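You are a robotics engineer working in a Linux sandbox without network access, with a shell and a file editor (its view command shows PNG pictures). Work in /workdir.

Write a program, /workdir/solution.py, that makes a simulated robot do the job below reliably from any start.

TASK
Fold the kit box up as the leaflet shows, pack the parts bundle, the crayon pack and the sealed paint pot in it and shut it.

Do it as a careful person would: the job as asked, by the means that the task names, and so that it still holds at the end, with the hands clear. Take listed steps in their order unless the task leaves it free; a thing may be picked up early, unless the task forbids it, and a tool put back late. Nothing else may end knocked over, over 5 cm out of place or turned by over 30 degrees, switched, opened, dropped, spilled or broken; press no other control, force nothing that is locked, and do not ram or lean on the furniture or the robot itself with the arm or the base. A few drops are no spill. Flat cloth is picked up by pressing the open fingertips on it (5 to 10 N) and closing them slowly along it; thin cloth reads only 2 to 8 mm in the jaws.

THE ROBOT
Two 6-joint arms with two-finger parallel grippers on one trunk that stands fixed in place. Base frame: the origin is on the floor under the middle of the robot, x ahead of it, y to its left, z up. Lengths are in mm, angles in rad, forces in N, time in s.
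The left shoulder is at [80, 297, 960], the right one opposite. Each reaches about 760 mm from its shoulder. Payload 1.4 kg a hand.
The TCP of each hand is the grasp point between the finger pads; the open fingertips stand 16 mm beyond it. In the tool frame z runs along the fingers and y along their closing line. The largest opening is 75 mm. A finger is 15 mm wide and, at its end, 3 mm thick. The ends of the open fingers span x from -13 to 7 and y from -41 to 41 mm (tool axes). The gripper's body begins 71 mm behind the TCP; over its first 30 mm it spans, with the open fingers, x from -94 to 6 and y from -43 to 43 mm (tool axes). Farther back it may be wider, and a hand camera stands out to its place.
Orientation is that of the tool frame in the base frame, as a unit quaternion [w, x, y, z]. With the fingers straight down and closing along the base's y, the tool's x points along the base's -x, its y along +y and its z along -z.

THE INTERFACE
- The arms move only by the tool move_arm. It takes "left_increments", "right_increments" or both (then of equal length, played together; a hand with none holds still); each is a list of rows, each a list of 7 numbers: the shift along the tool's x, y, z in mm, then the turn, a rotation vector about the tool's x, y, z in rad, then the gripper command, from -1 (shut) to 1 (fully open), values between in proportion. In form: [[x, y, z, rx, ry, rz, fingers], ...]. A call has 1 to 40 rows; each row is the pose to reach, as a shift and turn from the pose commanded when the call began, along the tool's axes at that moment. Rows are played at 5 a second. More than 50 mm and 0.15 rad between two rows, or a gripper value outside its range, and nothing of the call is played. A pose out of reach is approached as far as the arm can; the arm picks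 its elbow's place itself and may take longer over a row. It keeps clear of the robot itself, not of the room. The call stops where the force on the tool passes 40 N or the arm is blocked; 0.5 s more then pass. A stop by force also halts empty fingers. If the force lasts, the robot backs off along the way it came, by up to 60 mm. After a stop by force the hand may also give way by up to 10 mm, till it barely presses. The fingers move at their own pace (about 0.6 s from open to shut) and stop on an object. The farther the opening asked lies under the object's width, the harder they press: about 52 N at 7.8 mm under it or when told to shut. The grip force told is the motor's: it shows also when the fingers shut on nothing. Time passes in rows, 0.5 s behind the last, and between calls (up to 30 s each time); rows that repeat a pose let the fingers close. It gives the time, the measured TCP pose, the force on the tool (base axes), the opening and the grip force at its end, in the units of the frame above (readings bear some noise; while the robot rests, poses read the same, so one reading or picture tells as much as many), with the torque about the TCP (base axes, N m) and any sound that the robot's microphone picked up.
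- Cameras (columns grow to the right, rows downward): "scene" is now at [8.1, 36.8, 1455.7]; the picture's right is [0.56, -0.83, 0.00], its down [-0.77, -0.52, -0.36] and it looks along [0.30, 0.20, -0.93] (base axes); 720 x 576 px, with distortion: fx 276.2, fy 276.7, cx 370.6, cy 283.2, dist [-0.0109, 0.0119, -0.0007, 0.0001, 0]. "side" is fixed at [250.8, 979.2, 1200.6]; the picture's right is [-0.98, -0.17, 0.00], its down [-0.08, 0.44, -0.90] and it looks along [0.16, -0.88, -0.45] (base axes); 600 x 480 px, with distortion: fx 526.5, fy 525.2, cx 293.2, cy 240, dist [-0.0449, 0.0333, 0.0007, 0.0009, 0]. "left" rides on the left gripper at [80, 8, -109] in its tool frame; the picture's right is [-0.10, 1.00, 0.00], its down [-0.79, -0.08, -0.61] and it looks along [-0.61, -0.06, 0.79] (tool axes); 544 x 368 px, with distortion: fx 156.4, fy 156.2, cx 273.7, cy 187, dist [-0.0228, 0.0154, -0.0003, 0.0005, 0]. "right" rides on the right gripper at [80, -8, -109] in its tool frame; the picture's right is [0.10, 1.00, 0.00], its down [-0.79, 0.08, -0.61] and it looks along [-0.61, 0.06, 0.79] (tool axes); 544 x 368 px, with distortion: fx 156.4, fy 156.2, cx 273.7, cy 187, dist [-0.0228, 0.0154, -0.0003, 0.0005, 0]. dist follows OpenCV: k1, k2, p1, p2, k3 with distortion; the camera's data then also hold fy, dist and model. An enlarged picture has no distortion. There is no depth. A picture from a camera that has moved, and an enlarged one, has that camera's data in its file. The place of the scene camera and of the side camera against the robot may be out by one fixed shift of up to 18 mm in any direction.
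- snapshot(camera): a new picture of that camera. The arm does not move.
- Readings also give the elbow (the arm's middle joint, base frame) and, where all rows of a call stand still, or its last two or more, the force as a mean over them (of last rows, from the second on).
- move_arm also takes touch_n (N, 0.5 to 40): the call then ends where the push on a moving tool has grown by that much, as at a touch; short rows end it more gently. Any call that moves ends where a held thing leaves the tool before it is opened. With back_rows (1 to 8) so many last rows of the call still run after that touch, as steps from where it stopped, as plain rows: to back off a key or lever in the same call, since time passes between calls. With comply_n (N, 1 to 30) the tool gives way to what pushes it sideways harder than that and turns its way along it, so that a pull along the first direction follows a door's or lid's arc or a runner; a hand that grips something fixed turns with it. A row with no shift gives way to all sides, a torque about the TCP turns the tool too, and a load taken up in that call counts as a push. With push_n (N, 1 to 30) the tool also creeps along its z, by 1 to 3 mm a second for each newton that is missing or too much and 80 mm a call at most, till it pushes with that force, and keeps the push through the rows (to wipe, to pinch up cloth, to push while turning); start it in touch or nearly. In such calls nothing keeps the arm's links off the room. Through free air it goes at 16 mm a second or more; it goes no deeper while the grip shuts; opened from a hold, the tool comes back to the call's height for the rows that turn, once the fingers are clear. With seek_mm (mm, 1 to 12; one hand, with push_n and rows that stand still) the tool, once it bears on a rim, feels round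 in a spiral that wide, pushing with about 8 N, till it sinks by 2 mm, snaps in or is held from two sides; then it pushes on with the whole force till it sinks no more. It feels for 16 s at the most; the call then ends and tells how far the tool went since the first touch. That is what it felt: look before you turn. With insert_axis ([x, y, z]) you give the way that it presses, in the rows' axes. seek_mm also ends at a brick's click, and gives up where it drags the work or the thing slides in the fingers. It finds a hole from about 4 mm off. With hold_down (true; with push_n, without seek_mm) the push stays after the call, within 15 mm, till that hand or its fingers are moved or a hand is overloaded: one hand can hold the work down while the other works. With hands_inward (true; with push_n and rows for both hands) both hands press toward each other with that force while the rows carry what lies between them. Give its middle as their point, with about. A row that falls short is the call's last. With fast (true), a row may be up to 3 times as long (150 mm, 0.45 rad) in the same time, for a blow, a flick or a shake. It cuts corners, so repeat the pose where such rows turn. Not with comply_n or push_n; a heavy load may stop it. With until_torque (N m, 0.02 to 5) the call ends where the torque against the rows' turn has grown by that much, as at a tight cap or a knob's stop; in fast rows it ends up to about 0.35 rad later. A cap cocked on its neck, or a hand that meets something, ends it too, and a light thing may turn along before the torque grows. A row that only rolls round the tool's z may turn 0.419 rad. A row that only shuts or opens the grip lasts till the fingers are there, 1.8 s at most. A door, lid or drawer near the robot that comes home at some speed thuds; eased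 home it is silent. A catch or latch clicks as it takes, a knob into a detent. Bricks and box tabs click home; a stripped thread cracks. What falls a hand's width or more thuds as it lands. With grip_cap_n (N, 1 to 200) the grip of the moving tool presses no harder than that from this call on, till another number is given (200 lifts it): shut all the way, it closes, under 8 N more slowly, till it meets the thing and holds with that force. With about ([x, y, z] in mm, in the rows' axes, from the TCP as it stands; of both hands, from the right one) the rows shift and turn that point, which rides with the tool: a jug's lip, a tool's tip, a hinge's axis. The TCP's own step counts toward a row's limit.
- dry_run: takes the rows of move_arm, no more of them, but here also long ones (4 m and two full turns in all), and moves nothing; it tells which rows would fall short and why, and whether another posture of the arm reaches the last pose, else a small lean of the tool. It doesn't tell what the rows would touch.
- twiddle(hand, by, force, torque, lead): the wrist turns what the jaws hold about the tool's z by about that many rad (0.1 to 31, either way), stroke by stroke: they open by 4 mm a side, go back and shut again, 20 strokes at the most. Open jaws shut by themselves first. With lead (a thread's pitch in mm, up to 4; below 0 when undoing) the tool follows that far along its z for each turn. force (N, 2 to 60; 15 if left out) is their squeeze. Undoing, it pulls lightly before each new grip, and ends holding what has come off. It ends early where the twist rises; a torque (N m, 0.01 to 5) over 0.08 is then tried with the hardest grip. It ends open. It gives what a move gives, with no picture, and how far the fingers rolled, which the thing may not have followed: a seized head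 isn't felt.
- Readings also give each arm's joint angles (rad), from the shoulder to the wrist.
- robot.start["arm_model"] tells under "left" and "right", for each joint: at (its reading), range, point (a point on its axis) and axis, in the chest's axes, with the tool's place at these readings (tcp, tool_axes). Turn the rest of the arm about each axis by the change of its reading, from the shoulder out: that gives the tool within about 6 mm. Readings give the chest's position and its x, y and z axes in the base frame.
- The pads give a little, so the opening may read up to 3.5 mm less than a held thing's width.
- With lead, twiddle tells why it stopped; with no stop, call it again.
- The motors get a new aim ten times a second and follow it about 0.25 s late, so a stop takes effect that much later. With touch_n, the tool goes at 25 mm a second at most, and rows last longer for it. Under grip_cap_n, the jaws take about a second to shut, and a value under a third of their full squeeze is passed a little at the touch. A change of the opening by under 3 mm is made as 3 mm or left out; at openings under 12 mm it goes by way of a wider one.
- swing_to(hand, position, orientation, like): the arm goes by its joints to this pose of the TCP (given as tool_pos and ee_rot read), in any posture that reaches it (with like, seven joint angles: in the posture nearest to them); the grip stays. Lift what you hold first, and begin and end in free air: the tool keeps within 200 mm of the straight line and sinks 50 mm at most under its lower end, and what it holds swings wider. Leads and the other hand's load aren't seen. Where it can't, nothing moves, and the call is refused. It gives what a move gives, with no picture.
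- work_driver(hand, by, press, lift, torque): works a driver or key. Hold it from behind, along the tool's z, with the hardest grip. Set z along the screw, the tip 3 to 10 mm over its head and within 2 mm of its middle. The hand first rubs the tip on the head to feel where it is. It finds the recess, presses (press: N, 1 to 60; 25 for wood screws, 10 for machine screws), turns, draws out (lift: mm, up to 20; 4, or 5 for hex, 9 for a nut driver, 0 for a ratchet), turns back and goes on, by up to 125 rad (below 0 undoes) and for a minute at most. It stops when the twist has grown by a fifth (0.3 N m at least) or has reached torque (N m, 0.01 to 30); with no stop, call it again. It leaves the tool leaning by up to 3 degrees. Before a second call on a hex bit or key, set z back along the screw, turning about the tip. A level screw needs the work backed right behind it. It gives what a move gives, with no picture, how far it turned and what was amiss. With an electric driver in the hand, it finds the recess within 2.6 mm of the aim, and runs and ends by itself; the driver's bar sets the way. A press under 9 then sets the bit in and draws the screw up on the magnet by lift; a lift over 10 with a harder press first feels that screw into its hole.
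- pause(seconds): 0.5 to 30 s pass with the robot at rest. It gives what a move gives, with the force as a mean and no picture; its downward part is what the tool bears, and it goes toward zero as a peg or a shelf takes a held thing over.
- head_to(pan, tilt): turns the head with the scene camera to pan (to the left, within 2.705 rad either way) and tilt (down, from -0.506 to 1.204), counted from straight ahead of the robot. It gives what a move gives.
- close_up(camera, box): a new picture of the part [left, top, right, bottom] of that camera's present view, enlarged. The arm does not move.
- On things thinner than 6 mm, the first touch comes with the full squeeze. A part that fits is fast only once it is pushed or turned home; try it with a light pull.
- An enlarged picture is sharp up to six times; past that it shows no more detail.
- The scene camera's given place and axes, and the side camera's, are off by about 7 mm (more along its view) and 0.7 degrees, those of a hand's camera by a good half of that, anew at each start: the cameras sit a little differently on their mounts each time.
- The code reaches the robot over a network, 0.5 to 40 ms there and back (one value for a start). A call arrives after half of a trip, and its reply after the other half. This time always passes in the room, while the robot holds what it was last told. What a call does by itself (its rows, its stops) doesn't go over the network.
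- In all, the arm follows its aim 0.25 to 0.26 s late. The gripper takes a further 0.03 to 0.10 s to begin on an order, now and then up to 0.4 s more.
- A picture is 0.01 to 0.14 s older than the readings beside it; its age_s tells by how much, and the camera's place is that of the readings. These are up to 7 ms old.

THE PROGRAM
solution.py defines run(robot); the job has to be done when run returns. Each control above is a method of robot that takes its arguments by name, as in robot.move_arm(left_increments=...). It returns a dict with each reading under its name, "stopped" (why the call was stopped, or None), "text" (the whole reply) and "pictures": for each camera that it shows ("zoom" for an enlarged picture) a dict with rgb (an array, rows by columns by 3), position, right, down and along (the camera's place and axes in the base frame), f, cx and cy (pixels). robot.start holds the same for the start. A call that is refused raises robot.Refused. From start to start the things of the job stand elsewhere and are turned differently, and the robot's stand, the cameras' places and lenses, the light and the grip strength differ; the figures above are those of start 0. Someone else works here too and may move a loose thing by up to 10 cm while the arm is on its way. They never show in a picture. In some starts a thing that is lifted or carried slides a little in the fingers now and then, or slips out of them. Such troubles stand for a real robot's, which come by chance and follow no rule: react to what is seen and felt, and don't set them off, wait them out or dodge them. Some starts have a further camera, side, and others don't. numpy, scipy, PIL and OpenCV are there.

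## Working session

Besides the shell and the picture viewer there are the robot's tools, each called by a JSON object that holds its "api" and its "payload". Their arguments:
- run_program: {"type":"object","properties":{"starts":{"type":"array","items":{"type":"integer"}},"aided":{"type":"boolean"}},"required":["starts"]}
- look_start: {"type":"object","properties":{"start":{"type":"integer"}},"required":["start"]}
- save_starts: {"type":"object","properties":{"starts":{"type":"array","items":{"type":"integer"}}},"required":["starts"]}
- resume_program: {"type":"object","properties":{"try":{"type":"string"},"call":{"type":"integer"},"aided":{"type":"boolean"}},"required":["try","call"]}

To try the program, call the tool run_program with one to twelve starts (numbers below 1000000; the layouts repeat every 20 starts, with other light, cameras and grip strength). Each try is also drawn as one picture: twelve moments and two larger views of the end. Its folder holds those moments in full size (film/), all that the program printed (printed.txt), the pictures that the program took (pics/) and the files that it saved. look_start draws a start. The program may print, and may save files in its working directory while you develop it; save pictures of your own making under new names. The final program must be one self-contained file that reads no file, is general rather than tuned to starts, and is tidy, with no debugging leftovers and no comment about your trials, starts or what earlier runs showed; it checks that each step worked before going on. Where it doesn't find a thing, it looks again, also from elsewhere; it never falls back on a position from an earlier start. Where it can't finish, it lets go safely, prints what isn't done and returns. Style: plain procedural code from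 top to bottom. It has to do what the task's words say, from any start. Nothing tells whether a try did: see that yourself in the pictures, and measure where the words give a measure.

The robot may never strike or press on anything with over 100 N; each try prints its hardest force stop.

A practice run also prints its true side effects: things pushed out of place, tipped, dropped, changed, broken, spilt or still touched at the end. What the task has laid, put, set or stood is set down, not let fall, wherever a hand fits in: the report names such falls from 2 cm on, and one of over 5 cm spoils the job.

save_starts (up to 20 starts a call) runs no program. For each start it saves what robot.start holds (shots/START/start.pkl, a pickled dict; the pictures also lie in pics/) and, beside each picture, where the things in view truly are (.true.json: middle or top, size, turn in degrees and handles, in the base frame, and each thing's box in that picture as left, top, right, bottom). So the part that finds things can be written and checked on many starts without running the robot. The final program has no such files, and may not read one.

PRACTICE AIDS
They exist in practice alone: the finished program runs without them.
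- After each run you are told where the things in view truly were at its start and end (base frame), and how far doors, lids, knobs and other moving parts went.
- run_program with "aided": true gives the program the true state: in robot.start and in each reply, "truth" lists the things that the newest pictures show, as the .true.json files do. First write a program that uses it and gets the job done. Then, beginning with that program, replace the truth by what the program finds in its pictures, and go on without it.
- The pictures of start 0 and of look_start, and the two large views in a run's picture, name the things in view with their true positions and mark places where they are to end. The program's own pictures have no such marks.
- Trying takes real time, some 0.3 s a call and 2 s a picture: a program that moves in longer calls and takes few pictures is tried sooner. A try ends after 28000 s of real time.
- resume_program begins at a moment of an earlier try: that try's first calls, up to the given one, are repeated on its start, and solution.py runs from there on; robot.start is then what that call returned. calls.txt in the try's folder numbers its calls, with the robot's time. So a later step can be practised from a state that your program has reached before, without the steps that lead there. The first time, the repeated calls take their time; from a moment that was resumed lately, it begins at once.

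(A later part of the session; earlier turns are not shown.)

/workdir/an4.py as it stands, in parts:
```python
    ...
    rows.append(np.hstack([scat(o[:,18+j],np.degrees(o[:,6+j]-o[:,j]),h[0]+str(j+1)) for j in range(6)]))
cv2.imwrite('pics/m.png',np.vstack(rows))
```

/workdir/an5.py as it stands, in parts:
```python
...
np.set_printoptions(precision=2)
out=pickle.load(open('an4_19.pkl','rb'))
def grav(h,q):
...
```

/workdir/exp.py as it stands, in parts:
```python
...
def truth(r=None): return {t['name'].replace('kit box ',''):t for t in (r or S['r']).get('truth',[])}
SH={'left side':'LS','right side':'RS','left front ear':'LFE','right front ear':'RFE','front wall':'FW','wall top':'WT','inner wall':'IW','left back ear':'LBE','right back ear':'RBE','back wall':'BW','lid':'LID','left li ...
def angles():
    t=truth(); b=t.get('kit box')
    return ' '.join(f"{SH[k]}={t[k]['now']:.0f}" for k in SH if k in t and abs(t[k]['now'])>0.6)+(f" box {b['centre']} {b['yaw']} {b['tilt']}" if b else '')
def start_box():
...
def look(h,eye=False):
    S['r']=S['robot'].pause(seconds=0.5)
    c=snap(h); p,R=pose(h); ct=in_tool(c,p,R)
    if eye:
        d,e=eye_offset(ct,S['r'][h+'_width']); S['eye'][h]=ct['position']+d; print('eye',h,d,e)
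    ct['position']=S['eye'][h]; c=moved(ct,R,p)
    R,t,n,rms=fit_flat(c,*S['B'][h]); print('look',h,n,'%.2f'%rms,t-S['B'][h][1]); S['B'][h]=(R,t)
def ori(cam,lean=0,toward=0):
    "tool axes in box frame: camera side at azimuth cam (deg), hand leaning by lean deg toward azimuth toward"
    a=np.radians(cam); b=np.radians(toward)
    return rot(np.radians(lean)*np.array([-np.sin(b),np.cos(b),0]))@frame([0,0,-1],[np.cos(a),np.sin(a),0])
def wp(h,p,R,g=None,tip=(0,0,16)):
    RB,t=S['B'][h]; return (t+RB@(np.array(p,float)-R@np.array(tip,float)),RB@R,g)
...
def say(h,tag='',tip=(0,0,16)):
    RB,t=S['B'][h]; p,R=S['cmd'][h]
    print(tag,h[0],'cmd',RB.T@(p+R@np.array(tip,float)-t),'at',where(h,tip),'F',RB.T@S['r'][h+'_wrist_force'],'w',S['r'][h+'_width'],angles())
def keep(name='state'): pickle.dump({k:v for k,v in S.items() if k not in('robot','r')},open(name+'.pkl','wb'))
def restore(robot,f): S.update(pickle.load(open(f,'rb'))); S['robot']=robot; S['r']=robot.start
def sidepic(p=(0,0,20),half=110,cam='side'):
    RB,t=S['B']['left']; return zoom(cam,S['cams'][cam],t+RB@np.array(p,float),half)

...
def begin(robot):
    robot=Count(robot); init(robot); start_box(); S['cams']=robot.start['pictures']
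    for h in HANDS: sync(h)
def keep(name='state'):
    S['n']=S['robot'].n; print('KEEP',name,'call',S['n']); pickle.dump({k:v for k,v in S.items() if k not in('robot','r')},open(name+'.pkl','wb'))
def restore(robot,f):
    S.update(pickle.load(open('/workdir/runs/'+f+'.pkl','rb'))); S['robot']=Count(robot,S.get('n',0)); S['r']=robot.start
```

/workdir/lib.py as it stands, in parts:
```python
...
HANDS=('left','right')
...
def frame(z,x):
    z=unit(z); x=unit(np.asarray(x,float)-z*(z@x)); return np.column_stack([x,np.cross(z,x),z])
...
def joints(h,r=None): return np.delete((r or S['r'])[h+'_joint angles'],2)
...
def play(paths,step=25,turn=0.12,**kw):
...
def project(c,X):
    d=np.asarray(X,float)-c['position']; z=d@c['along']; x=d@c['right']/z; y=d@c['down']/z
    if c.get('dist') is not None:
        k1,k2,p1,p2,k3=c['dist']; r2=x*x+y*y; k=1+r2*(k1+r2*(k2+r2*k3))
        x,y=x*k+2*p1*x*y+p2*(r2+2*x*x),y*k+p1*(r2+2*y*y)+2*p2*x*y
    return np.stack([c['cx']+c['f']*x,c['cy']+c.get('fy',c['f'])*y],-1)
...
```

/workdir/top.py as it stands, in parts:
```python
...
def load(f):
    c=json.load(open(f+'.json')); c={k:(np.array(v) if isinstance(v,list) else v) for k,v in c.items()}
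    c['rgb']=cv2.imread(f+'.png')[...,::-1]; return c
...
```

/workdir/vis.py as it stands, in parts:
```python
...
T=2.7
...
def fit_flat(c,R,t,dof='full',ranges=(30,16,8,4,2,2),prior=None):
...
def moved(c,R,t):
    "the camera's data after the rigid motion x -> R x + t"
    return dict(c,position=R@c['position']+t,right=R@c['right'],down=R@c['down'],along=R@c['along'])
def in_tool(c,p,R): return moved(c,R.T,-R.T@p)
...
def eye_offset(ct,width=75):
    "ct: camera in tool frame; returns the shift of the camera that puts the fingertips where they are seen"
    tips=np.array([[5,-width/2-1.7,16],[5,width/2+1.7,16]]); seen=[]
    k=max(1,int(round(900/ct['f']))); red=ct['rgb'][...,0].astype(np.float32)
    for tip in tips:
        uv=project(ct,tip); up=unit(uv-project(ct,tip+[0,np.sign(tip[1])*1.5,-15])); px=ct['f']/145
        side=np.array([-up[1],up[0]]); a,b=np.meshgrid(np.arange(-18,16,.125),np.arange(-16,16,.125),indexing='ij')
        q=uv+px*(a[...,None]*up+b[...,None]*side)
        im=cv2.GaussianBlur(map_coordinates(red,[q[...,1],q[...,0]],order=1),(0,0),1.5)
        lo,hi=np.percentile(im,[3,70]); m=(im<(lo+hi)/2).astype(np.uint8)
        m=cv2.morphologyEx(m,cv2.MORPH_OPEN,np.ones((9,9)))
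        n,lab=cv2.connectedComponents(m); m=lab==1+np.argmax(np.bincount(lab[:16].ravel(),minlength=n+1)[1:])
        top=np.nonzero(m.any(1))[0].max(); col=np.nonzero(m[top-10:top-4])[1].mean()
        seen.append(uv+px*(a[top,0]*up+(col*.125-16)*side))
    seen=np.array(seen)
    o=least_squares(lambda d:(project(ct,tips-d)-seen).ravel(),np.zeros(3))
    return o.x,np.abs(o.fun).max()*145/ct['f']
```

```bash
cd /workdir; cat >> exp.py <<'E'
KJ=np.array([80,80,80,10,10,10.])
def wpf(h,p,R,g=None,tip=(0,0,16),F=(0,0,0)):
    P,Rw,g=wp(h,p,R,g,tip); q,m=aik(h,P,Rw); _,_,pts,axs=afk(h,q,True)
    tau=np.cross(axs,P+Rw@np.array(tip,float)-pts)@(S['B'][h][0]@np.array(F,float))/1000
    return (*afk(h,q+tau/KJ),g)
def atf(h,p,R,g=None,tip=(0,0,16),F=(0,0,0),**kw): return play({h:[wpf(h,p,R,g,tip,F)]},**kw)
E
cat > solution.py <<'E'
import sys,os,time; sys.path.insert(0,'/workdir')
from exp import *
def run(robot):
    restore(robot,'012_start18/state')
    R=ori(90,20,180); tip=(0,-37.5*np.sign(R[0,1]),16)
    for p,F in (([-133,0,0],[0,0,-2]),([-131,0,-3],[4,0,-2]),([-131,0,-3],[8,0,-1]),([-131,0,-3],[12,0,0]),([-131,0,-3],[12,0,2]),([-131,0,-3],[12,0,4]),([-131,0,-3],[12,0,6]),([-131,0,-3],[12,0,8]),([-131,0,-3],[12,0,10]),([-131,0,-3],[12,0,12])):
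        atf('right',p,R,1,tip,F,step=4); say('right',str(F),tip); print('    ',np.degrees(S['q']['right']-joints('right')))
        if truth()['left side']['now']>10: break
    sidepic((-110,0,10),60); keep()
E
```

```text
(no output)
```

{"api": "resume_program", "payload": {"try": "012_start18", "call": 25, "aided": true}}

```text
start 18: the program ran to its end; ended at 44 s after 11 calls; force stops 0; side effects: kit box is still touched; picture: runs/013_start18/film.png
truly, at the start (base frame, mm): kit box middle [376.0, 122.0, 741.0], turned 35.0 degrees; parts bundle middle [658.0, -39.0, 755.0], turned -37.0 degrees; kit box inside top [375.0, 123.0, 743.0], turned 35.0 degrees; crayon pack middle [610.0, -103.0, 755.0], turned -37.0 degrees; sealed paint pot middle [563.0, -168.0, 759.0], turned -37.0 degrees; kit box left side middle [284.0, 57.0, 741.0], turned to 0.0 degrees (shut 90.0, open 0.0); kit box left front ear middle [342.0, -25.0, 741.0], turned to 0.0 degrees (shut 90.0, open 0.0); kit box back wall middle [319.0, 204.0, 741.0], turned to -0.0 degrees (shut 90.0, open 0.0); kit box left back ear middle [227.0, 139.0, 741.0], turned to 0.0 degrees (shut 90.0, open 0.0); kit box front wall middle [434.0, 40.0, 741.0], turned to -0.0 degrees (shut 90.0, open 0.0); kit box wall top middle [446.0, 22.0, 741.0], turned to 0.0 degrees (shut 90.0, open 0.0); kit box right side middle [468.0, 187.0, 741.0], turned to 0.0 degrees (shut 90.0, open 0.0); kit box inner wall middle [459.0, 4.0, 741.0], turned to 0.0 degrees (shut 90.0, open 0.0); kit box lid middle [264.0, 282.0, 741.0], turned to 0.0 degrees (shut 90.0, open 0.0); kit box right back ear middle [411.0, 268.0, 741.0], turned to 0.0 degrees (shut 90.0, open 0.0); kit box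 left lid wing middle [178.0, 225.0, 741.0], turned to 0.0 degrees (shut 90.0, open 0.0)
truly, at the end (base frame, mm): kit box middle [376.0, 122.0, 741.0], turned 35.0 degrees; parts bundle middle [658.0, -39.0, 755.0], turned -37.0 degrees; kit box inside top [375.0, 123.0, 743.0], turned 35.0 degrees; crayon pack middle [610.0, -103.0, 755.0], turned -37.0 degrees; sealed paint pot middle [563.0, -168.0, 759.0], turned -37.0 degrees; kit box right side middle [468.0, 187.0, 741.0], turned to 0.0 degrees (shut 90.0, open 0.0); kit box right back ear middle [411.0, 268.0, 741.0], turned to 0.0 degrees (shut 90.0, open 0.0); kit box back wall middle [319.0, 204.0, 741.0], turned to 0.1 degrees (shut 90.0, open 0.0); kit box right front ear middle [526.0, 104.0, 742.0], turned to 0.0 degrees (shut 90.0, open 0.0); kit box front wall middle [434.0, 40.0, 742.0], turned to 0.0 degrees (shut 90.0, open 0.0); kit box wall top middle [446.0, 22.0, 742.0], turned to -0.0 degrees (shut 90.0, open 0.0); kit box right lid wing middle [347.0, 343.0, 741.0], turned to 0.0 degrees (shut 90.0, open 0.0); kit box lid middle [264.0, 282.0, 742.0], turned to -0.0 degrees (shut 90.0, open 0.0); kit box left side middle [284.0, 57.0, 742.0], turned to 0.0 degrees (shut 90.0, open 0.0); kit box inner wall middle [458.0, 4.0, 742.0], turned to -0.0 degrees (shut 90.0, open 0.0); kit box left back ear middle [227.0, 139.0, 742.0], turned to 0.0 degrees (shut 90.0, open 0.0)
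truly, parts that move: kit box left side turns from 90 (shut) to 0 (open) degrees: 0 at the start, 0 to 0 on the way, 0 at the end; kit box left front ear turns from 90 (shut) to 0 (open) degrees: 0 at the start, 0 to 0 on the way, -0 at the end; kit box back wall turns from 90 (shut) to 0 (open) degrees: -0 at the start, -0 to 0.1 on the way, 0.1 at the end; kit box left back ear turns from 90 (shut) to 0 (open) degrees: 0 at the start, 0 to 0 on the way, 0 at the end; kit box front wall turns from 90 (shut) to 0 (open) degrees: -0 at the start, -0 to -0 on the way, 0 at the end; kit box wall top turns from 90 (shut) to 0 (open) degrees: 0 at the start, 0 to 0 on the way, -0 at the end; kit box right side turns from 90 (shut) to 0 (open) degrees: 0 at the start, 0 to 0 on the way, 0 at the end; kit box inner wall turns from 90 (shut) to 0 (open) degrees: 0 at the start, 0 to 0 on the way, -0 at the end
[0, 0, -2] r cmd [-140.1   -4.5   -5.9] at [-144.9   -4.3   -2.5] F [-5.1 -1.9  4.4] w 74.9  box [376.0, 122.0, 741.0] 35.0 0
     [-0.2  1.  -0.6 -0.7  0.3  0.1]
[4, 0, -2] r cmd [-100.8    0.9    6.5] at [-106.6    2.6    8.1] F [-4.1 -1.   1.2] w 74.9  box [376.0, 122.0, 741.0] 35.0 0
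     [-0.3  0.6 -0.4 -0.8  0.6  0.3]
[8, 0, -1] r cmd [-61.4   6.8  30.2] at [-66.3   6.7  26.5] F [1.7 0.5 0.4] w 74.9  box [376.0, 122.0, 741.0] 35.0 0
     [-0.2 -0.1 -0.3 -0.3  0.3  0.2]
[12, 0, 0] r cmd [-24.5  11.   59.1] at [-34.4   9.8  46.8] F [ 0.  -0.1 -1.1] w 74.9  box [376.0, 122.0, 741.0] 35.0 0
     [-0.2 -0.9 -0.5 -0.9  0.4  0.2]
[12, 0, 2] r cmd [-18.8  14.6  68. ] at [-28.7  12.1  54.2] F [-0.2  0.  -1.9] w 74.9  box [376.0, 122.0, 741.0] 35.0 0
     [-0.2 -0.9 -0.6 -0.8  0.1  0.3]
[12, 0, 4] r cmd [-13.3  18.2  77.1] at [-20.2  16.   64.3] F [ 5.   2.3 -3. ] w 74.9  box [376.0, 122.0, 741.0] 35.0 0
     [-0.2 -1.  -0.3 -0.4 -0.2  0.2]
[12, 0, 6] r cmd [-7.9 21.7 86.5] at [-16.7  17.7  71.7] F [ 1.5  0.1 -3.3] w 74.9  box [376.0, 122.0, 741.0] 35.0 0
     [-0.2 -1.  -0.5 -0.8 -0.2  0.5]
[12, 0, 8] r cmd [-2.7 25.1 96. ] at [-11.4  20.7  80.6] F [-0.7 -0.8 -2.7] w 74.9  box [376.0, 122.0, 741.0] 35.0 0
     [-0.2 -0.9 -0.6 -0.9 -0.3  0.4]
   clamp right 0.02 [ 0.9  0.5  2.  -0.2  1.8  2. ] 0.1
[12, 0, 10] r cmd [  2.2  28.4 105.6] at [-5.5 24.3 88.8] F [-0.4  0.  -2.1] w 74.9  box [376.0, 122.0, 741.0] 35.0 0
     [-0.2 -1.2 -0.6 -0.5 -0.6  0.3]
   clamp right 0.02 [ 0.9  0.5  2.  -0.2  1.8  2. ] 0.2
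[12, 0, 12] r cmd [  6.8  31.5 115.4] at [-0.  27.4 98.8] F [ 0.1 -0.1 -2.5] w 74.9  box [376.0, 122.0, 741.0] 35.0 0
     [-0.2 -1.1 -0.7 -0.4 -0.4  0.1]
KEEP state call 17
```

```bash
cd /workdir
cat > an6.py <<'E'
from vis import *
out=pickle.load(open('an4_19.pkl','rb'))
def scat(x,y,t):
    im=np.full((230,290,3),255,np.uint8); x=np.clip(x,-6,6); X=x*22+145; Y=125-y*45
    cv2.line(im,(0,125),(290,125),(200,200,200)); cv2.line(im,(145,20),(145,230),(200,200,200))
    for k in (-2,-1,1,2): cv2.line(im,(0,125+45*k),(290,125+45*k),(230,230,230))
    for i,(a,b) in enumerate(zip(X,Y)): cv2.circle(im,(int(a),int(b)),2,(0,0,0),-1)
    cv2.putText(im,t,(2,14),0,0.42,(255,0,0),1); return im
rows=[]
for h in HANDS:
    o=np.array(out[h])[:47]
    rows.append(np.hstack([scat(np.degrees(o[1:,12+j]-o[:-1,j]),np.degrees(o[1:,12+j]-o[1:,j]),h[0]+str(j+1)) for j in range(6)]))
cv2.imwrite('pics/m.png',np.vstack(rows))
E
python3 an6.py
```

```text
(no output)
```

View /workdir/pics/m.png

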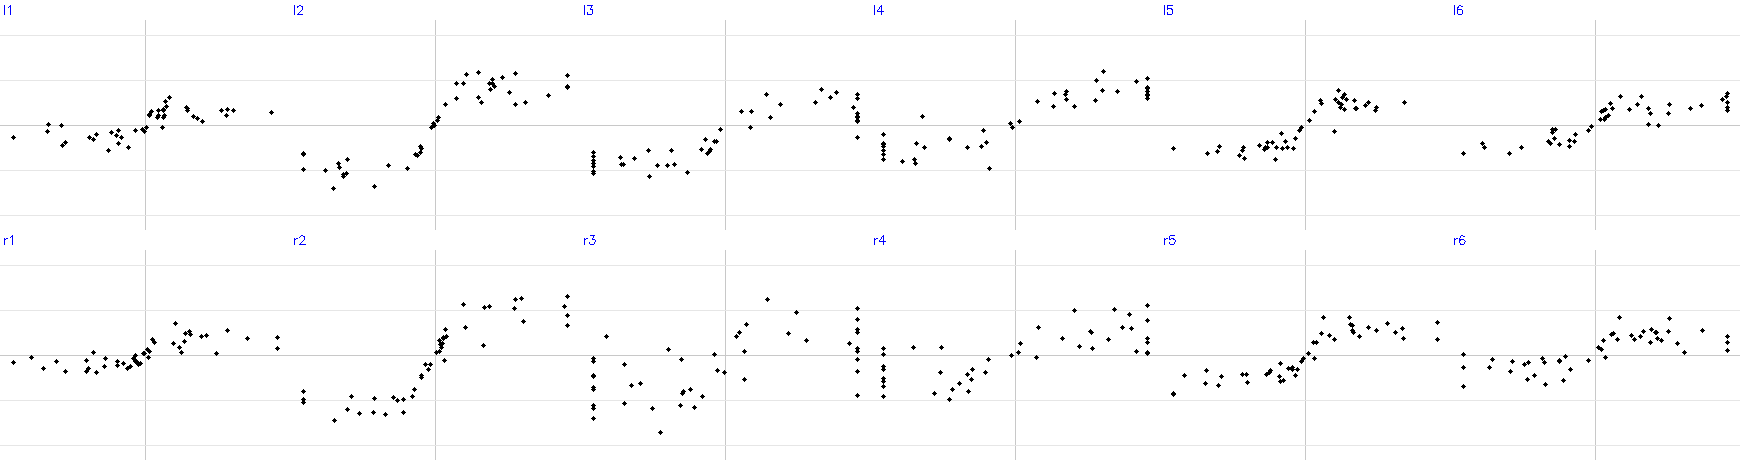

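```bash
cd /workdir
cat > core.py <<'E'
import numpy as np
import cv2
from scipy.ndimage import map_coordinates
from scipy.optimize import least_squares
from scipy.spatial.transform import Rotation

HANDS = ("left", "right")
X, Y, Z = np.eye(3)

# The arm: lengths in mm, joint limits, and how its soft joints behave.
SIGN = {"left": -1, "right": 1}
BASE = {"left": np.array([60.0, 300, 960]), "right": np.array([60.0, -300, 960])}
LOW = np.array([-2.583, -1.536, 0.035, -1.536, 0.035, -2.059])
HIGH = np.array([3.019, 2.059, 3.054, 1.536, 3.107, 2.059])
UPPER, FORE, BEND, WRIST, TCP_X, TCP_Z = 264.0, 252.25, 0.2402, 74.0, 44.1, 166.4
STIFF = np.array([80.0, 80, 80, 10, 10, 10])
DRAG = np.radians([0.28, 0.9, 0.58, 0.6, 0.46, 0.4])
TIP = np.array([0.0, 0, 16])

S = {}


class Stuck(Exception):
    """A step could not be done."""


def unit(v):
    return np.asarray(v, float) / np.linalg.norm(v)


def rot(v):
    return Rotation.from_rotvec(v).as_matrix()


def rotvec(R):
    return Rotation.from_matrix(R).as_rotvec()


def heading(deg):
    return np.array([np.cos(np.radians(deg)), np.sin(np.radians(deg)), 0])


def axes(camera, lean=0.0, toward=0.0):
    """Tool axes: fingers down, camera on the side `camera`, the hand leaning toward `toward` (degrees)."""
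    x = heading(camera)
    return rot(np.radians(lean) * heading(toward + 90)) @ np.column_stack([x, np.cross(-Z, x), -Z])


def chain(hand, q):
    """TCP, tool axes, and a point and the axis of each joint."""
    s = SIGN[hand]
    out = heading(np.degrees(s * q[0]))
    side = np.cross(Z, out)
    pitch = q[1] + q[2] + q[3]
    upper, fore, wrist, x0 = (np.sin(a) * out + np.cos(a) * Z
                              for a in (q[1], q[1] + q[2] - BEND, pitch, pitch + np.pi / 2))
    points = BASE[hand] + np.cumsum([0 * Z, 20 * out, UPPER * upper, FORE * fore, WRIST * wrist, 0 * Z], axis=0)
    z = np.sin(q[4]) * wrist + s * np.cos(q[4]) * side
    x = np.cos(q[5]) * x0 + s * np.sin(q[5]) * np.cross(z, x0)
    R = np.column_stack([x, np.cross(z, x), z])
    return points[4] + TCP_X * x + TCP_Z * z, R, points, np.array([s * Z, side, side, side, s * x0, s * z])


def solve(hand, p, R):
    """Joint angles for a pose, and the room left to the nearest limit (below 0: out of reach)."""
    s = SIGN[hand]
    x, z = R[:, 0], R[:, 2]
    w = p - TCP_X * x - TCP_Z * z - BASE[hand]
    swing = np.arctan2(w[1], w[0])
    out = heading(np.degrees(swing))
    pitch = np.arctan2(z @ out, z[2]) % (2 * np.pi)
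    yaw = np.arcsin(np.clip(z[1] * out[0] - z[0] * out[1], -1, 1))
    x0 = np.cos(pitch) * out - np.sin(pitch) * Z
    roll = np.arctan2(x @ np.cross(z, x0), x @ x0)
    a, b = w @ out - 20 - WRIST * np.sin(pitch), w[2] - WRIST * np.cos(pitch)
    span = np.hypot(a, b)
    elbow = np.arccos(np.clip((span ** 2 - UPPER ** 2 - FORE ** 2) / (2 * UPPER * FORE), -1, 0.98))
    shoulder = np.arctan2(a, b) - np.arctan2(FORE * np.sin(elbow), UPPER + FORE * np.cos(elbow))
    q = np.array([s * swing, shoulder, elbow + BEND, pitch - shoulder - elbow - BEND, np.pi / 2 - s * yaw, s * roll])
    motor = q - S["offset"][hand]
    return q, min((motor - LOW).min(), (HIGH - motor).min(), (UPPER + FORE - 8 - span) / 100)


def read_joints(hand):
    return np.delete(S["reply"][hand + "_joint angles"], 2)


def true_joints(hand):
    return read_joints(hand) + S["offset"][hand]


def to_base(p, R):
    RB, tB = S["box"]
    return tB + RB @ p, RB @ R


def to_box(p, R):
    RB, tB = S["box"]
    return RB.T @ (p - tB), RB.T @ R


def where(hand, point=TIP):
    """Where a point of the tool is, in the box's frame."""
    p, R = to_box(*chain(hand, true_joints(hand))[:2])
    return p + R @ point - S["nudge"][hand]


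def anchor(hand):
    """Give the arm an absolute aim at the place where it is, so that later steps are known exactly."""
    q = np.clip(read_joints(hand), LOW + 0.02, HIGH - 0.02)
    p, R = chain(hand, q)[:2]
    S["reply"] = S["robot"].swing_to(hand=hand, position=p.tolist(),
                                     orientation=np.roll(Rotation.from_matrix(R).as_quat(), 1).tolist())
    S["aim"][hand] = q
    S["goal"][hand] = q + S["offset"][hand]
    S["load"][hand] = np.zeros(6)
    S["lead"][hand] = np.zeros(6)


def send(aims, **options):
    """Play lists of (motor angles, opening), one list for each hand that moves."""
    count = max(len(rows) for rows in aims.values())
    for first in range(0, count, 40):
        call = {}
        for hand, rows in aims.items():
            rows = (rows + rows[-1:] * count)[first:min(first + 40, count)]
            p0, R0 = chain(hand, S["aim"][hand])[:2]
            call[hand + "_increments"] = []
            for q, opening in rows:
                p, R = chain(hand, q)[:2]
                call[hand + "_increments"].append([*(R0.T @ (p - p0)).tolist(), *rotvec(R0.T @ R).tolist(),
                                                   float(np.clip(opening / 37.5 - 1, -1, 1))])
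            S["aim"][hand], S["opening"][hand] = rows[-1]
        reply = S["reply"] = S["robot"].move_arm(**call, **options)
        short = [hand for hand in aims if hand + " hand out of reach" in reply["text"]]
        if reply["stopped"] or short:
            print("   !", reply["stopped"], [l for l in reply["text"].split("\n") if "out of reach" in l])
            for hand in (aims if reply["stopped"] else short):
                anchor(hand)
            return False
    return True


def motor_rows(hand, goals):
    """Motor aims for (true angles, torques, opening): each joint is led by its drag and by its load."""
    rows = []
    last = S["aim"][hand]
    for q, load, opening in goals:
        S["lead"][hand] = np.clip(S["lead"][hand] + 6 * (q - S["goal"][hand]), -DRAG, DRAG)
        S["goal"][hand], S["load"][hand] = q, load
        aim = np.clip(q - S["offset"][hand] + S["lead"][hand] + load / STIFF, LOW + 0.01, HIGH - 0.01)
        aim[2] = max(aim[2], BEND + 0.15)
        (p0, R0), (p1, R1) = chain(hand, last)[:2], chain(hand, aim)[:2]
        parts = int(max(np.linalg.norm(p1 - p0) / 42, np.linalg.norm(rotvec(R0.T @ R1)) / 0.135)) + 1
        rows += [(last + (aim - last) * k / parts, opening) for k in range(1, parts + 1)]
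        last = aim
    return rows


def pose_joints(hand, p, R, point=TIP):
    return solve(hand, *to_base(np.asarray(p, float) + S["nudge"][hand] - R @ point, R))


def step(p, R=None, opening=None, point=TIP, push=(0, 0, 0), pace=25.0, wait=0):
    """One leg of a path: that point of the tool goes straight to p (box frame), pushing with `push` N."""
    return dict(p=np.asarray(p, float), R=R, opening=opening, point=np.asarray(point, float),
                push=np.asarray(push, float), pace=pace, wait=wait)


def path_goals(hand, legs):
    goals = []
    q, load0, opening0 = S["goal"][hand], S["load"][hand], S["opening"][hand]
    for leg in legs:
        p0, R0 = to_box(*chain(hand, q)[:2])
        p0 = p0 + R0 @ leg["point"] - S["nudge"][hand]
        R1 = R0 if leg["R"] is None else leg["R"]
        opening = opening0 if leg["opening"] is None else leg["opening"]
        q1, room = pose_joints(hand, leg["p"], R1, leg["point"])
        if room < -0.03:
            raise Stuck(f"the {hand} hand can't reach {leg['p'].round()} {q1.round(2)}")
        tcp, R, points, spins = chain(hand, q1)
        load = np.cross(spins, tcp + R @ leg["point"] - points) @ (S["box"][0] @ leg["push"]) / 1000
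        turn = rotvec(R0.T @ R1)
        span = max(np.linalg.norm(leg["p"] - p0), 200 * np.linalg.norm(turn), 100 * np.abs((load - load0) / STIFF).max())
        count = max(1, int(np.ceil(span / leg["pace"])))
        for k in range(1, count + 1):
            s = k / count
            q = pose_joints(hand, p0 + (leg["p"] - p0) * s, R0 @ rot(turn * s), leg["point"])[0]
            goals.append((q, load0 + (load - load0) * s, opening))
        goals += goals[-1:] * leg["wait"]
        load0, opening0 = load, opening
    return goals


def follow(hand, *legs, **options):
    return send({hand: motor_rows(hand, path_goals(hand, legs))}, **options)


def move(hand, p, R=None, opening=None, point=TIP, push=(0, 0, 0), pace=25.0, wait=0, **options):
    return follow(hand, step(p, R, opening, point, push, pace, wait), **options)


def swing(hand, q, opening=None):
    """Go to these true joint angles, joint by joint."""
    q0 = S["goal"][hand]
    opening = S["opening"][hand] if opening is None else opening
    count = int(np.abs((q - q0) * [1.6, 1.4, 1.2, 1, 1, 1]).max() / 0.12) + 1
    return send({hand: motor_rows(hand, [(q0 + (q - q0) * k / count, np.zeros(6), opening)
                                         for k in range(1, count + 1)])})


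def settle(hand, within=0.8):
    """In free air: lead each joint on until the tool is where it was sent."""
    for _ in range(3):
        miss = S["goal"][hand] - true_joints(hand)
        (p0, R0), (p1, R1) = chain(hand, S["goal"][hand])[:2], chain(hand, true_joints(hand))[:2]
        if np.linalg.norm(p1 - p0) < within and np.linalg.norm(rotvec(R0.T @ R1)) < within / 120:
            break
        lag = S["aim"][hand] - read_joints(hand)
        lead = np.where(miss * lag > 0, np.maximum(np.abs(lag), 0.8 * DRAG), 0.9 * DRAG) * np.sign(miss)
        lead = np.where(np.abs(miss) < 0.0013, 0.5 * lag, lead)
        S["lead"][hand] = np.clip(lead, -1.6 * DRAG, 1.6 * DRAG)
        aim = np.clip(S["goal"][hand] - S["offset"][hand] + S["lead"][hand], LOW + 0.01, HIGH - 0.01)
        send({hand: [(aim, S["opening"][hand])] * 2})


def wake(robot):
    S.update(robot=robot, reply=robot.start, aim={}, goal={}, load={}, lead={}, eye={},
             offset={hand: np.zeros(6) for hand in HANDS}, nudge={hand: np.zeros(3) for hand in HANDS},
             opening={hand: 75.0 for hand in HANDS}, box=(np.eye(3), np.zeros(3)))
    for hand in HANDS:
        anchor(hand)
E
cat > dev.py <<'E'
import pickle,sys,glob
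from core import *
import vis
from vis import project,moved,in_tool,fit_flat,eye_offset,T
np.set_printoptions(precision=1,suppress=True,linewidth=170)
def truth(r=None): return {t['name'].replace('kit box ',''):t for t in (r or S['reply']).get('truth',[])}
SH={'left side':'LS','right side':'RS','left front ear':'LFE','right front ear':'RFE','front wall':'FW','wall top':'WT','inner wall':'IW','left back ear':'LBE','right back ear':'RBE','back wall':'BW','lid':'LID','left lid wing':'LW','right lid wing':'RW','lid flap':'FL'}
def angles():
    t=truth(); b=t.get('kit box')
    s=' '.join(f"{SH[k]}={t[k]['now']:.0f}" for k in SH if k in t and abs(t[k]['now'])>0.6)
    if b:
        k=(b['centre'],b['yaw'],b['tilt'])
        if k!=S.get('lastb'): s+=" box %s %s t%s"%k
        S['lastb']=k
    return s
class Count:
    def __init__(s,robot,n=0): s.robot=robot; s.n=n; s.start=robot.start; s.Refused=robot.Refused
    def __getattr__(s,k):
        f=getattr(s.robot,k)
        def g(**kw):
            s.n+=1; return f(**kw)
        return g
def keep(name='state'):
    S['n']=S['robot'].n; print('KEEP',name,'call',S['n']); pickle.dump({k:v for k,v in S.items() if k not in('robot',)},open(name+'.pkl','wb'))
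def restore(robot,f):
    a,b=f.split('/'); S.update(pickle.load(open(glob.glob(f'/workdir/runs/{a}_*/{b}.pkl')[0],'rb'))); S['robot']=Count(robot,S['n'])
def say(h,tag='',point=TIP):
    r=S['reply']; R=to_box(*chain(h,true_joints(h))[:2])[1]
    print(tag,h[0],where(h,point),'lean',np.degrees(np.arcsin(-R[:2,2])).round(0),'F',(S['box'][0].T@r[h+'_wrist_force']).round(0),'w%.1f g%.0f'%(r[h+'_width'],r[h+'_grip_force']),angles(),*[l for l in r['text'].split('\n') if 'sound' in l or 'hear' in l or 'click' in l])
def pic(p=(0,0,20),half=110,cam='side'):
    c=S['cams'][cam]; u,v=project(c,to_base(np.array(p,float),np.eye(3))[0]); H,W=c['rgb'].shape[:2]
    hv=half*H/W; u=np.clip(u,half,W-half); v=np.clip(v,hv,H-hv)
    return S['robot'].close_up(camera=cam,box=[int(u-half),int(v-hv),int(u+half),int(v+hv)])['pictures']['zoom']
def hand_picture(h,box=None):
    r=S['robot'].close_up(camera=h,box=box)['pictures']['zoom'] if box else S['robot'].snapshot(camera=h)['pictures'][h]
    return in_tool(r,*chain(h,read_joints(h))[:2])
def rest(): S['reply']=S['robot'].pause(seconds=0.5)
def see_tool(h):
    "tool pose in the box frame, from the hand camera"
    ct=hand_picture(h); ct['position']=S['eye'][h]
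    p,R=to_box(*chain(h,true_joints(h))[:2])
    Rb,tb,n,rms=fit_flat(moved(ct,R,p),np.eye(3),np.zeros(3))
    return Rb.T@(p-tb),Rb.T@R,n
def calibrate(hands=HANDS):
    obs=[]
    for h in hands:
        o=HANDS[h=='left']; swing(o,np.array([-0.5 if o=='right' else -0.8,0,1.7,1.3,1.57,0]))
        d=BASE[h]-S['box'][1]; d=S['box'][0].T@d; az=np.degrees(np.arctan2(d[1],d[0])); far=np.hypot(*d[:2])
        lean=np.clip((far-440)/4,0,45)
        for k,(p,da,dl,dt) in enumerate((((0,0,45),0,0,0),((-50,-30,40),60,18,150),((40,-30,45),-60,18,-90),((0,40,50),-10,22,0))):
            R=rot(np.radians(dl if h=='left' or abs(dt)<100 else 0)*heading(az+dt+90))@axes(az+da,lean,az)
            if k==0: swing(h,pose_joints(h,np.add(p,[0,0,60]),R)[0],75)
            move(h,p,R,75,wait=1)
            if k==0:
                ct=hand_picture(h,[194,122,354,230]); e,err=eye_offset(ct); S['eye'][h]=ct['position']+e; print('eye',h,e,round(err,2))
            obs.append((h,read_joints(h),*see_tool(h)))
        move(h,np.add(p,[0,0,50]),R)
    R0,t0=S['box']
    def res(x):
        r=[]
        for h,q,p,R,n in obs:
            p1,R1=chain(h,q+x[4:10] if h=='left' else q+x[10:16])[:2]; RB=rot(Z*x[3])@R0
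            r.append(np.r_[p1-(t0+x[:3]+RB@p),rotvec(R1@(RB@R).T)*200])
        return np.r_[np.ravel(r),x[:3]/[10,10,2],x[3]/0.03,x[4:]/np.tile([.02,.03,.03,.04,.04,.06],2)]
    o=least_squares(res,np.zeros(16)); x=o.x
    print('cal',[b[4] for b in obs],'rms %.2f'%np.std(o.fun[:-16]),x[:3],np.degrees(x[3:]))
    S['box']=(rot(Z*x[3])@R0,t0+x[:3])
    for h,dq in zip(HANDS,(x[4:10],x[10:])): S['goal'][h]=S['goal'][h]+dq-S['offset'][h]; S['offset'][h]=dq
def begin(robot):
    wake(Count(robot)); S['cams']=robot.start['pictures']
    b=truth(robot.start)['kit box']; S['box']=(rot([0,0,np.radians(b['yaw'])]),np.array([*b['centre'][:2],740.]))
E
cat > solution.py <<'E'
import sys; sys.path.insert(0,'/workdir')
from dev import *
def run(robot):
    begin(robot); calibrate(('right','left')); keep('cal')
    h='left'
    for p,R in (((-60,0,12),axes(90)),((60,-30,12),axes(90,15,0)),((0,0,12),axes(180))):
        move(h,np.add(p,[0,0,20]),R,0);move(h,p,R,0,pace=8); say(h,'ff'); settle(h); say(h,'settled'); ps,Rs,n=see_tool(h); print('   seen',ps+Rs@TIP,np.degrees(rotvec(Rs@R.T)),n)
        move(h,np.multiply(p,[1,1,0.2]),R,push=(0,0,-8),pace=3); say(h,'press'); ps,Rs,n=see_tool(h); print('   seen',ps+Rs@TIP,np.degrees(rotvec(Rs@R.T)),n)
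        move(h,np.add(p,[0,0,20]),R,0)
E
```

```text
(no output)
```

{"api": "run_program", "payload": {"starts": [18], "aided": true}}

```text
start 18: the program ran to its end; ended at 65 s after 51 calls; force stops 0; side effects: none; picture: runs/014_start18/film.png
truly, at the start (base frame, mm): kit box middle [376.0, 122.0, 741.0], turned 35.0 degrees; parts bundle middle [658.0, -39.0, 755.0], turned -37.0 degrees; kit box inside top [375.0, 123.0, 743.0], turned 35.0 degrees; crayon pack middle [610.0, -103.0, 755.0], turned -37.0 degrees; sealed paint pot middle [563.0, -168.0, 759.0], turned -37.0 degrees; kit box left side middle [284.0, 57.0, 741.0], turned to 0.0 degrees (shut 90.0, open 0.0); kit box left front ear middle [342.0, -25.0, 741.0], turned to 0.0 degrees (shut 90.0, open 0.0); kit box back wall middle [319.0, 204.0, 741.0], turned to -0.0 degrees (shut 90.0, open 0.0); kit box left back ear middle [227.0, 139.0, 741.0], turned to 0.0 degrees (shut 90.0, open 0.0); kit box front wall middle [434.0, 40.0, 741.0], turned to -0.0 degrees (shut 90.0, open 0.0); kit box wall top middle [446.0, 22.0, 741.0], turned to 0.0 degrees (shut 90.0, open 0.0); kit box right side middle [468.0, 187.0, 741.0], turned to 0.0 degrees (shut 90.0, open 0.0); kit box inner wall middle [459.0, 4.0, 741.0], turned to 0.0 degrees (shut 90.0, open 0.0); kit box lid middle [264.0, 282.0, 741.0], turned to 0.0 degrees (shut 90.0, open 0.0); kit box right back ear middle [411.0, 268.0, 741.0], turned to 0.0 degrees (shut 90.0, open 0.0); kit box left lid wing middle [178.0, 225.0, 741.0], turned to 0.0 degrees (shut 90.0, open 0.0)
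truly, at the end (base frame, mm): kit box middle [376.0, 122.0, 741.0], turned 35.0 degrees; parts bundle middle [658.0, -39.0, 755.0], turned -37.0 degrees; kit box inside top [375.0, 123.0, 743.0], turned 35.0 degrees; crayon pack middle [610.0, -103.0, 755.0], turned -37.0 degrees; sealed paint pot middle [563.0, -168.0, 759.0], turned -37.0 degrees; kit box back wall middle [319.0, 204.0, 742.0], turned to 0.0 degrees (shut 90.0, open 0.0); kit box front wall middle [434.0, 40.0, 742.0], turned to 0.0 degrees (shut 90.0, open 0.0); kit box right side middle [468.0, 187.0, 742.0], turned to 0.0 degrees (shut 90.0, open 0.0); kit box left side middle [284.0, 57.0, 742.0], turned to 0.0 degrees (shut 90.0, open 0.0); kit box wall top middle [446.0, 22.0, 742.0], turned to -0.0 degrees (shut 90.0, open 0.0); kit box inner wall middle [458.0, 4.0, 742.0], turned to -0.0 degrees (shut 90.0, open 0.0); kit box right back ear middle [411.0, 268.0, 742.0], turned to 0.0 degrees (shut 90.0, open 0.0); kit box right front ear middle [526.0, 104.0, 742.0], turned to 0.0 degrees (shut 90.0, open 0.0); kit box left back ear middle [227.0, 139.0, 742.0], turned to 0.0 degrees (shut 90.0, open 0.0); kit box left front ear middle [342.0, -25.0, 742.0], turned to 0.0 degrees (shut 90.0, open 0.0); kit box lid middle [264.0, 282.0, 742.0], turned to -0.0 degrees (shut 90.0, open 0.0)
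truly, parts that move: kit box left side turns from 90 (shut) to 0 (open) degrees: 0 at the start, 0 to 0 on the way, 0 at the end; kit box left front ear turns from 90 (shut) to 0 (open) degrees: 0 at the start, 0 to 0 on the way, 0 at the end; kit box back wall turns from 90 (shut) to 0 (open) degrees: -0 at the start, -0 to -0 on the way, 0 at the end; kit box left back ear turns from 90 (shut) to 0 (open) degrees: 0 at the start, 0 to 0 on the way, 0 at the end; kit box front wall turns from 90 (shut) to 0 (open) degrees: -0 at the start, -0 to -0 on the way, 0 at the end; kit box wall top turns from 90 (shut) to 0 (open) degrees: 0 at the start, 0 to 0 on the way, -0 at the end; kit box right side turns from 90 (shut) to 0 (open) degrees: 0 at the start, 0 to 0 on the way, 0 at the end; kit box inner wall turns from 90 (shut) to 0 (open) degrees: 0 at the start, 0 to 0 on the way, -0 at the end
eye right [ 2.1  1.6 -4.6] 0.16
eye left [  2.5   7.4 -11. ] 0.28
cal [np.int64(159), np.int64(110), np.int64(105), np.int64(92), np.int64(105), np.int64(189), np.int64(110), np.int64(124)] rms 0.91 [-12.    1.3   1.2] [ 0.4 -0.8  0.2  0.8  1.7 -0.8  0.1 -0.3  0.4  0.9  1.1 -1.6 -3.9]
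KEEP cal call 26
ff l [-61.5   3.   11.3] lean [ 0. -0.] F [-1.  2.  2.] w0.0 g45  box [376.0, 122.0, 741.0] 35.0 t0
settled l [-60.5   0.2  11.7] lean [ 0. -0.] F [ 1. -1. -0.] w0.0 g44 
   seen [-59.7  -0.5  10.4] [0.5 0.3 0. ] 109
press l [-61.7   3.7   0.2] lean [ 0. -1.] F [ 1. -1. 10.] w0.0 g44 
   seen [-60.9   3.6   0. ] [ 1.1  0.4 -0.2] 97
ff l [ 59.  -28.5  10.8] lean [15. -0.] F [-5.  5.  3.] w0.0 g44 
settled l [ 59.8 -30.   11.7] lean [15.  0.] F [-2.  2. -1.] w0.0 g45 
   seen [ 58.5 -30.7  11.7] [-0.1  0.  -0.1] 91
press l [ 62.6 -32.8  -2.6] lean [14.  0.] F [-2.  3.  8.] w0.0 g45 
   seen [ 61.1 -32.4   0.5] [-0.5 -0.7 -0. ] 86
ff l [-2.   2.2  9.8] lean [ 0. -0.] F [-1.  0.  1.] w0.0 g44 
settled l [-0.5 -0.2 11.7] lean [-0. -0.] F [ 1.  1. -1.] w0.0 g45 
   seen [ 1.3  1.1 11.2] [ 0.1  0.3 -0.1] 133
press l [-0.2  5.4 -1.4] lean [-0. -1.] F [ 1. -2. 10.] w0.0 g45 
   seen [1.1 5.7 0. ] [ 1.1  0.1 -0.2] 133
```

```bash
cd /workdir; sed -i 's/-width\/2-1.7,16\],\[5,width\/2+1.7,16\]/-width\/2-0.85,16],[5,width\/2+0.85,16]/' vis.py
cat > solution.py <<'E'
import sys; sys.path.insert(0,'/workdir')
from dev import *
def run(robot):
    begin(robot); calibrate(('right','left')); keep('cal')
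    h='left'; w=66; inner=(0,w/2+1.6,16); P=np.array([-67,0,T]); R=axes(90,3,180)
    move(h,P+[0,0,30],R,w,inner); move(h,P+[0,0,5],R,w,inner,pace=8); settle(h); say(h,'hover',inner)
    move(h,P+[0,0,-2],R,w,inner,pace=2); say(h,'land',inner)
    move(h,P,R,w,inner,push=(0,0,-18),pace=2); say(h,'press',inner)
    ps,Rs,n=see_tool(h); print('   seen',ps+Rs@inner,ps+Rs@[0,-w/2,16],n)
    inner=(0,62.6/2+1.6,16)
    move(h,P,R,0,inner,push=(0,0,-18),wait=6,grip_cap_n=15); say(h,'squeeze',inner); pic((-110,0,10),50); keep('sq')
    for a in (0,3,6,10,15,20,25,30):
        w=S['reply'][h+'_width']; inner=(0,w/2+1.6,16)
        move(h,P,axes(90,a,0),0,inner,push=(0,0,-18),pace=3); say(h,str(a),inner)
    pic((-110,0,10),50); keep()
E
```

```text
(no output)
```

{"api": "run_program", "payload": {"starts": [18], "aided": true}}

```text
start 18: the program ran to its end; ended at 66 s after 45 calls; force stops 0; side effects: kit box is still touched; picture: runs/015_start18/film.png
truly, at the start (base frame, mm): kit box middle [376.0, 122.0, 741.0], turned 35.0 degrees; parts bundle middle [658.0, -39.0, 755.0], turned -37.0 degrees; kit box inside top [375.0, 123.0, 743.0], turned 35.0 degrees; crayon pack middle [610.0, -103.0, 755.0], turned -37.0 degrees; sealed paint pot middle [563.0, -168.0, 759.0], turned -37.0 degrees; kit box left side middle [284.0, 57.0, 741.0], turned to 0.0 degrees (shut 90.0, open 0.0); kit box left front ear middle [342.0, -25.0, 741.0], turned to 0.0 degrees (shut 90.0, open 0.0); kit box back wall middle [319.0, 204.0, 741.0], turned to -0.0 degrees (shut 90.0, open 0.0); kit box left back ear middle [227.0, 139.0, 741.0], turned to 0.0 degrees (shut 90.0, open 0.0); kit box front wall middle [434.0, 40.0, 741.0], turned to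 -0.0 degrees (shut 90.0, open 0.0); kit box wall top middle [446.0, 22.0, 741.0], turned to 0.0 degrees (shut 90.0, open 0.0); kit box right side middle [468.0, 187.0, 741.0], turned to 0.0 degrees (shut 90.0, open 0.0); kit box inner wall middle [459.0, 4.0, 741.0], turned to 0.0 degrees (shut 90.0, open 0.0); kit box lid middle [264.0, 282.0, 741.0], turned to 0.0 degrees (shut 90.0, open 0.0); kit box right back ear middle [411.0, 268.0, 741.0], turned to 0.0 degrees (shut 90.0, open 0.0); kit box left lid wing middle [178.0, 225.0, 741.0], turned to 0.0 degrees (shut 90.0, open 0.0)
truly, at the end (base frame, mm): kit box middle [368.0, 114.0, 741.0], turned 34.0 degrees; parts bundle middle [658.0, -39.0, 755.0], turned -37.0 degrees; kit box inside top [367.0, 116.0, 743.0], turned 34.0 degrees; crayon pack middle [610.0, -103.0, 755.0], turned -37.0 degrees; sealed paint pot middle [563.0, -168.0, 759.0], turned -37.0 degrees; kit box left side middle [275.0, 51.0, 743.0], turned to 5.4 degrees (shut 90.0, open 0.0); kit box left front ear middle [331.0, -32.0, 743.0], turned to 0.0 degrees (shut 90.0, open 0.0); kit box left back ear middle [220.0, 134.0, 743.0], turned to 0.1 degrees (shut 90.0, open 0.0); kit box front wall middle [424.0, 31.0, 742.0], turned to 0.0 degrees (shut 90.0, open 0.0); kit box back wall middle [312.0, 197.0, 741.0], turned to 0.1 degrees (shut 90.0, open 0.0); kit box wall top middle [436.0, 13.0, 742.0], turned to 0.0 degrees (shut 90.0, open 0.0); kit box inner wall middle [448.0, -5.0, 742.0], turned to -0.0 degrees (shut 90.0, open 0.0); kit box right side middle [462.0, 177.0, 742.0], turned to 0.1 degrees (shut 90.0, open 0.0); kit box right front ear middle [518.0, 93.0, 742.0], turned to 0.0 degrees (shut 90.0, open 0.0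); kit box right back ear middle [406.0, 259.0, 742.0], turned to 0.0 degrees (shut 90.0, open 0.0); kit box left lid wing middle [172.0, 221.0, 742.0], turned to 0.0 degrees (shut 90.0, open 0.0)
truly, parts that move: kit box left side turns from 90 (shut) to 0 (open) degrees: 0 at the start, 0 to 19.7 on the way, 5.4 at the end; kit box left front ear turns from 90 (shut) to 0 (open) degrees: 0 at the start, 0 to 0 on the way, 0 at the end; kit box back wall turns from 90 (shut) to 0 (open) degrees: -0 at the start, -0 to 0.1 on the way, 0.1 at the end; kit box left back ear turns from 90 (shut) to 0 (open) degrees: 0 at the start, 0 to 0.1 on the way, 0.1 at the end; kit box front wall turns from 90 (shut) to 0 (open) degrees: -0 at the start, -0 to -0 on the way, 0 at the end; kit box wall top turns from 90 (shut) to 0 (open) degrees: 0 at the start, 0 to 0 on the way, 0 at the end; kit box right side turns from 90 (shut) to 0 (open) degrees: 0 at the start, 0 to 0.1 on the way, 0.1 at the end; kit box inner wall turns from 90 (shut) to 0 (open) degrees: 0 at the start, 0 to 0 on the way, -0 at the end
eye right [ 0.4  1.4 -1.2] 0.24
eye left [ 1.3  7.1 -7.5] 0.28
cal [np.int64(156), np.int64(111), np.int64(109), np.int64(18), np.int64(105), np.int64(183), np.int64(107), np.int64(117)] rms 4.48 [-18.7  -5.1  -5.9] [-2.1  0.7  0.2  2.1  0.5 -0.7 -0.8  0.6 -3.8 10.  -4.5 -0.7 -1. ]
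KEEP cal call 26
hover l [-66.   -1.9   8.3] lean [-3.  0.] F [ 0.  1. -1.] w66.1 g0  box [376.0, 122.0, 741.0] 35.0 t0
land l [-65.9  -4.    6. ] lean [-3.  1.] F [ 0. -0.  6.] w66.1 g0 
press l [-68.6  -4.2   3.9] lean [-2.  1.] F [ 1. -0. 18.] w65.7 g0 
   seen [-67.5  -2.7   2.7] [-135.1   -2.9   -0.2] 78
squeeze l [-68.5  -3.9   4. ] lean [-2.  1.] F [-1.  3. 15.] w60.0 g13  box [375.0, 121.0, 741.0] 35.0 t0
KEEP sq call 36
0 l [-69.3  -3.7   3.5] lean [0. 1.] F [-3.  2. 19.] w60.0 g12 LS=4
3 l [-69.1  -3.9   3.2] lean [3. 1.] F [-4.  3. 16.] w60.0 g11 LS=8
6 l [-69.7  -3.9   2.3] lean [6. 1.] F [-3.  3. 20.] w59.7 g9 LS=14
10 l [-68.8  -3.4   2.6] lean [10.  0.] F [-3.  3. 19.] w58.9 g14 LS=20
15 l [-63.6  -4.4  -0.5] lean [15.  0.] F [-1.  2. 16.] w38.4 g0 LS=5 box [373.0, 119.0, 741.0] 35.0 t0
20 l [-61.9  -4.9  -4. ] lean [19.  1.] F [ 2. -1. 13.] w0.0 g4 LS=5 box [368.0, 114.0, 741.0] 34.0 t0
25 l [-77.8  -2.7   0.2] lean [27.  0.] F [-4.  3. 17.] w0.0 g4 LS=5
30 l [-77.7  -2.8   0.2] lean [32.  0.] F [-5.  0. 16.] w0.0 g4 LS=5
KEEP state call 45
```

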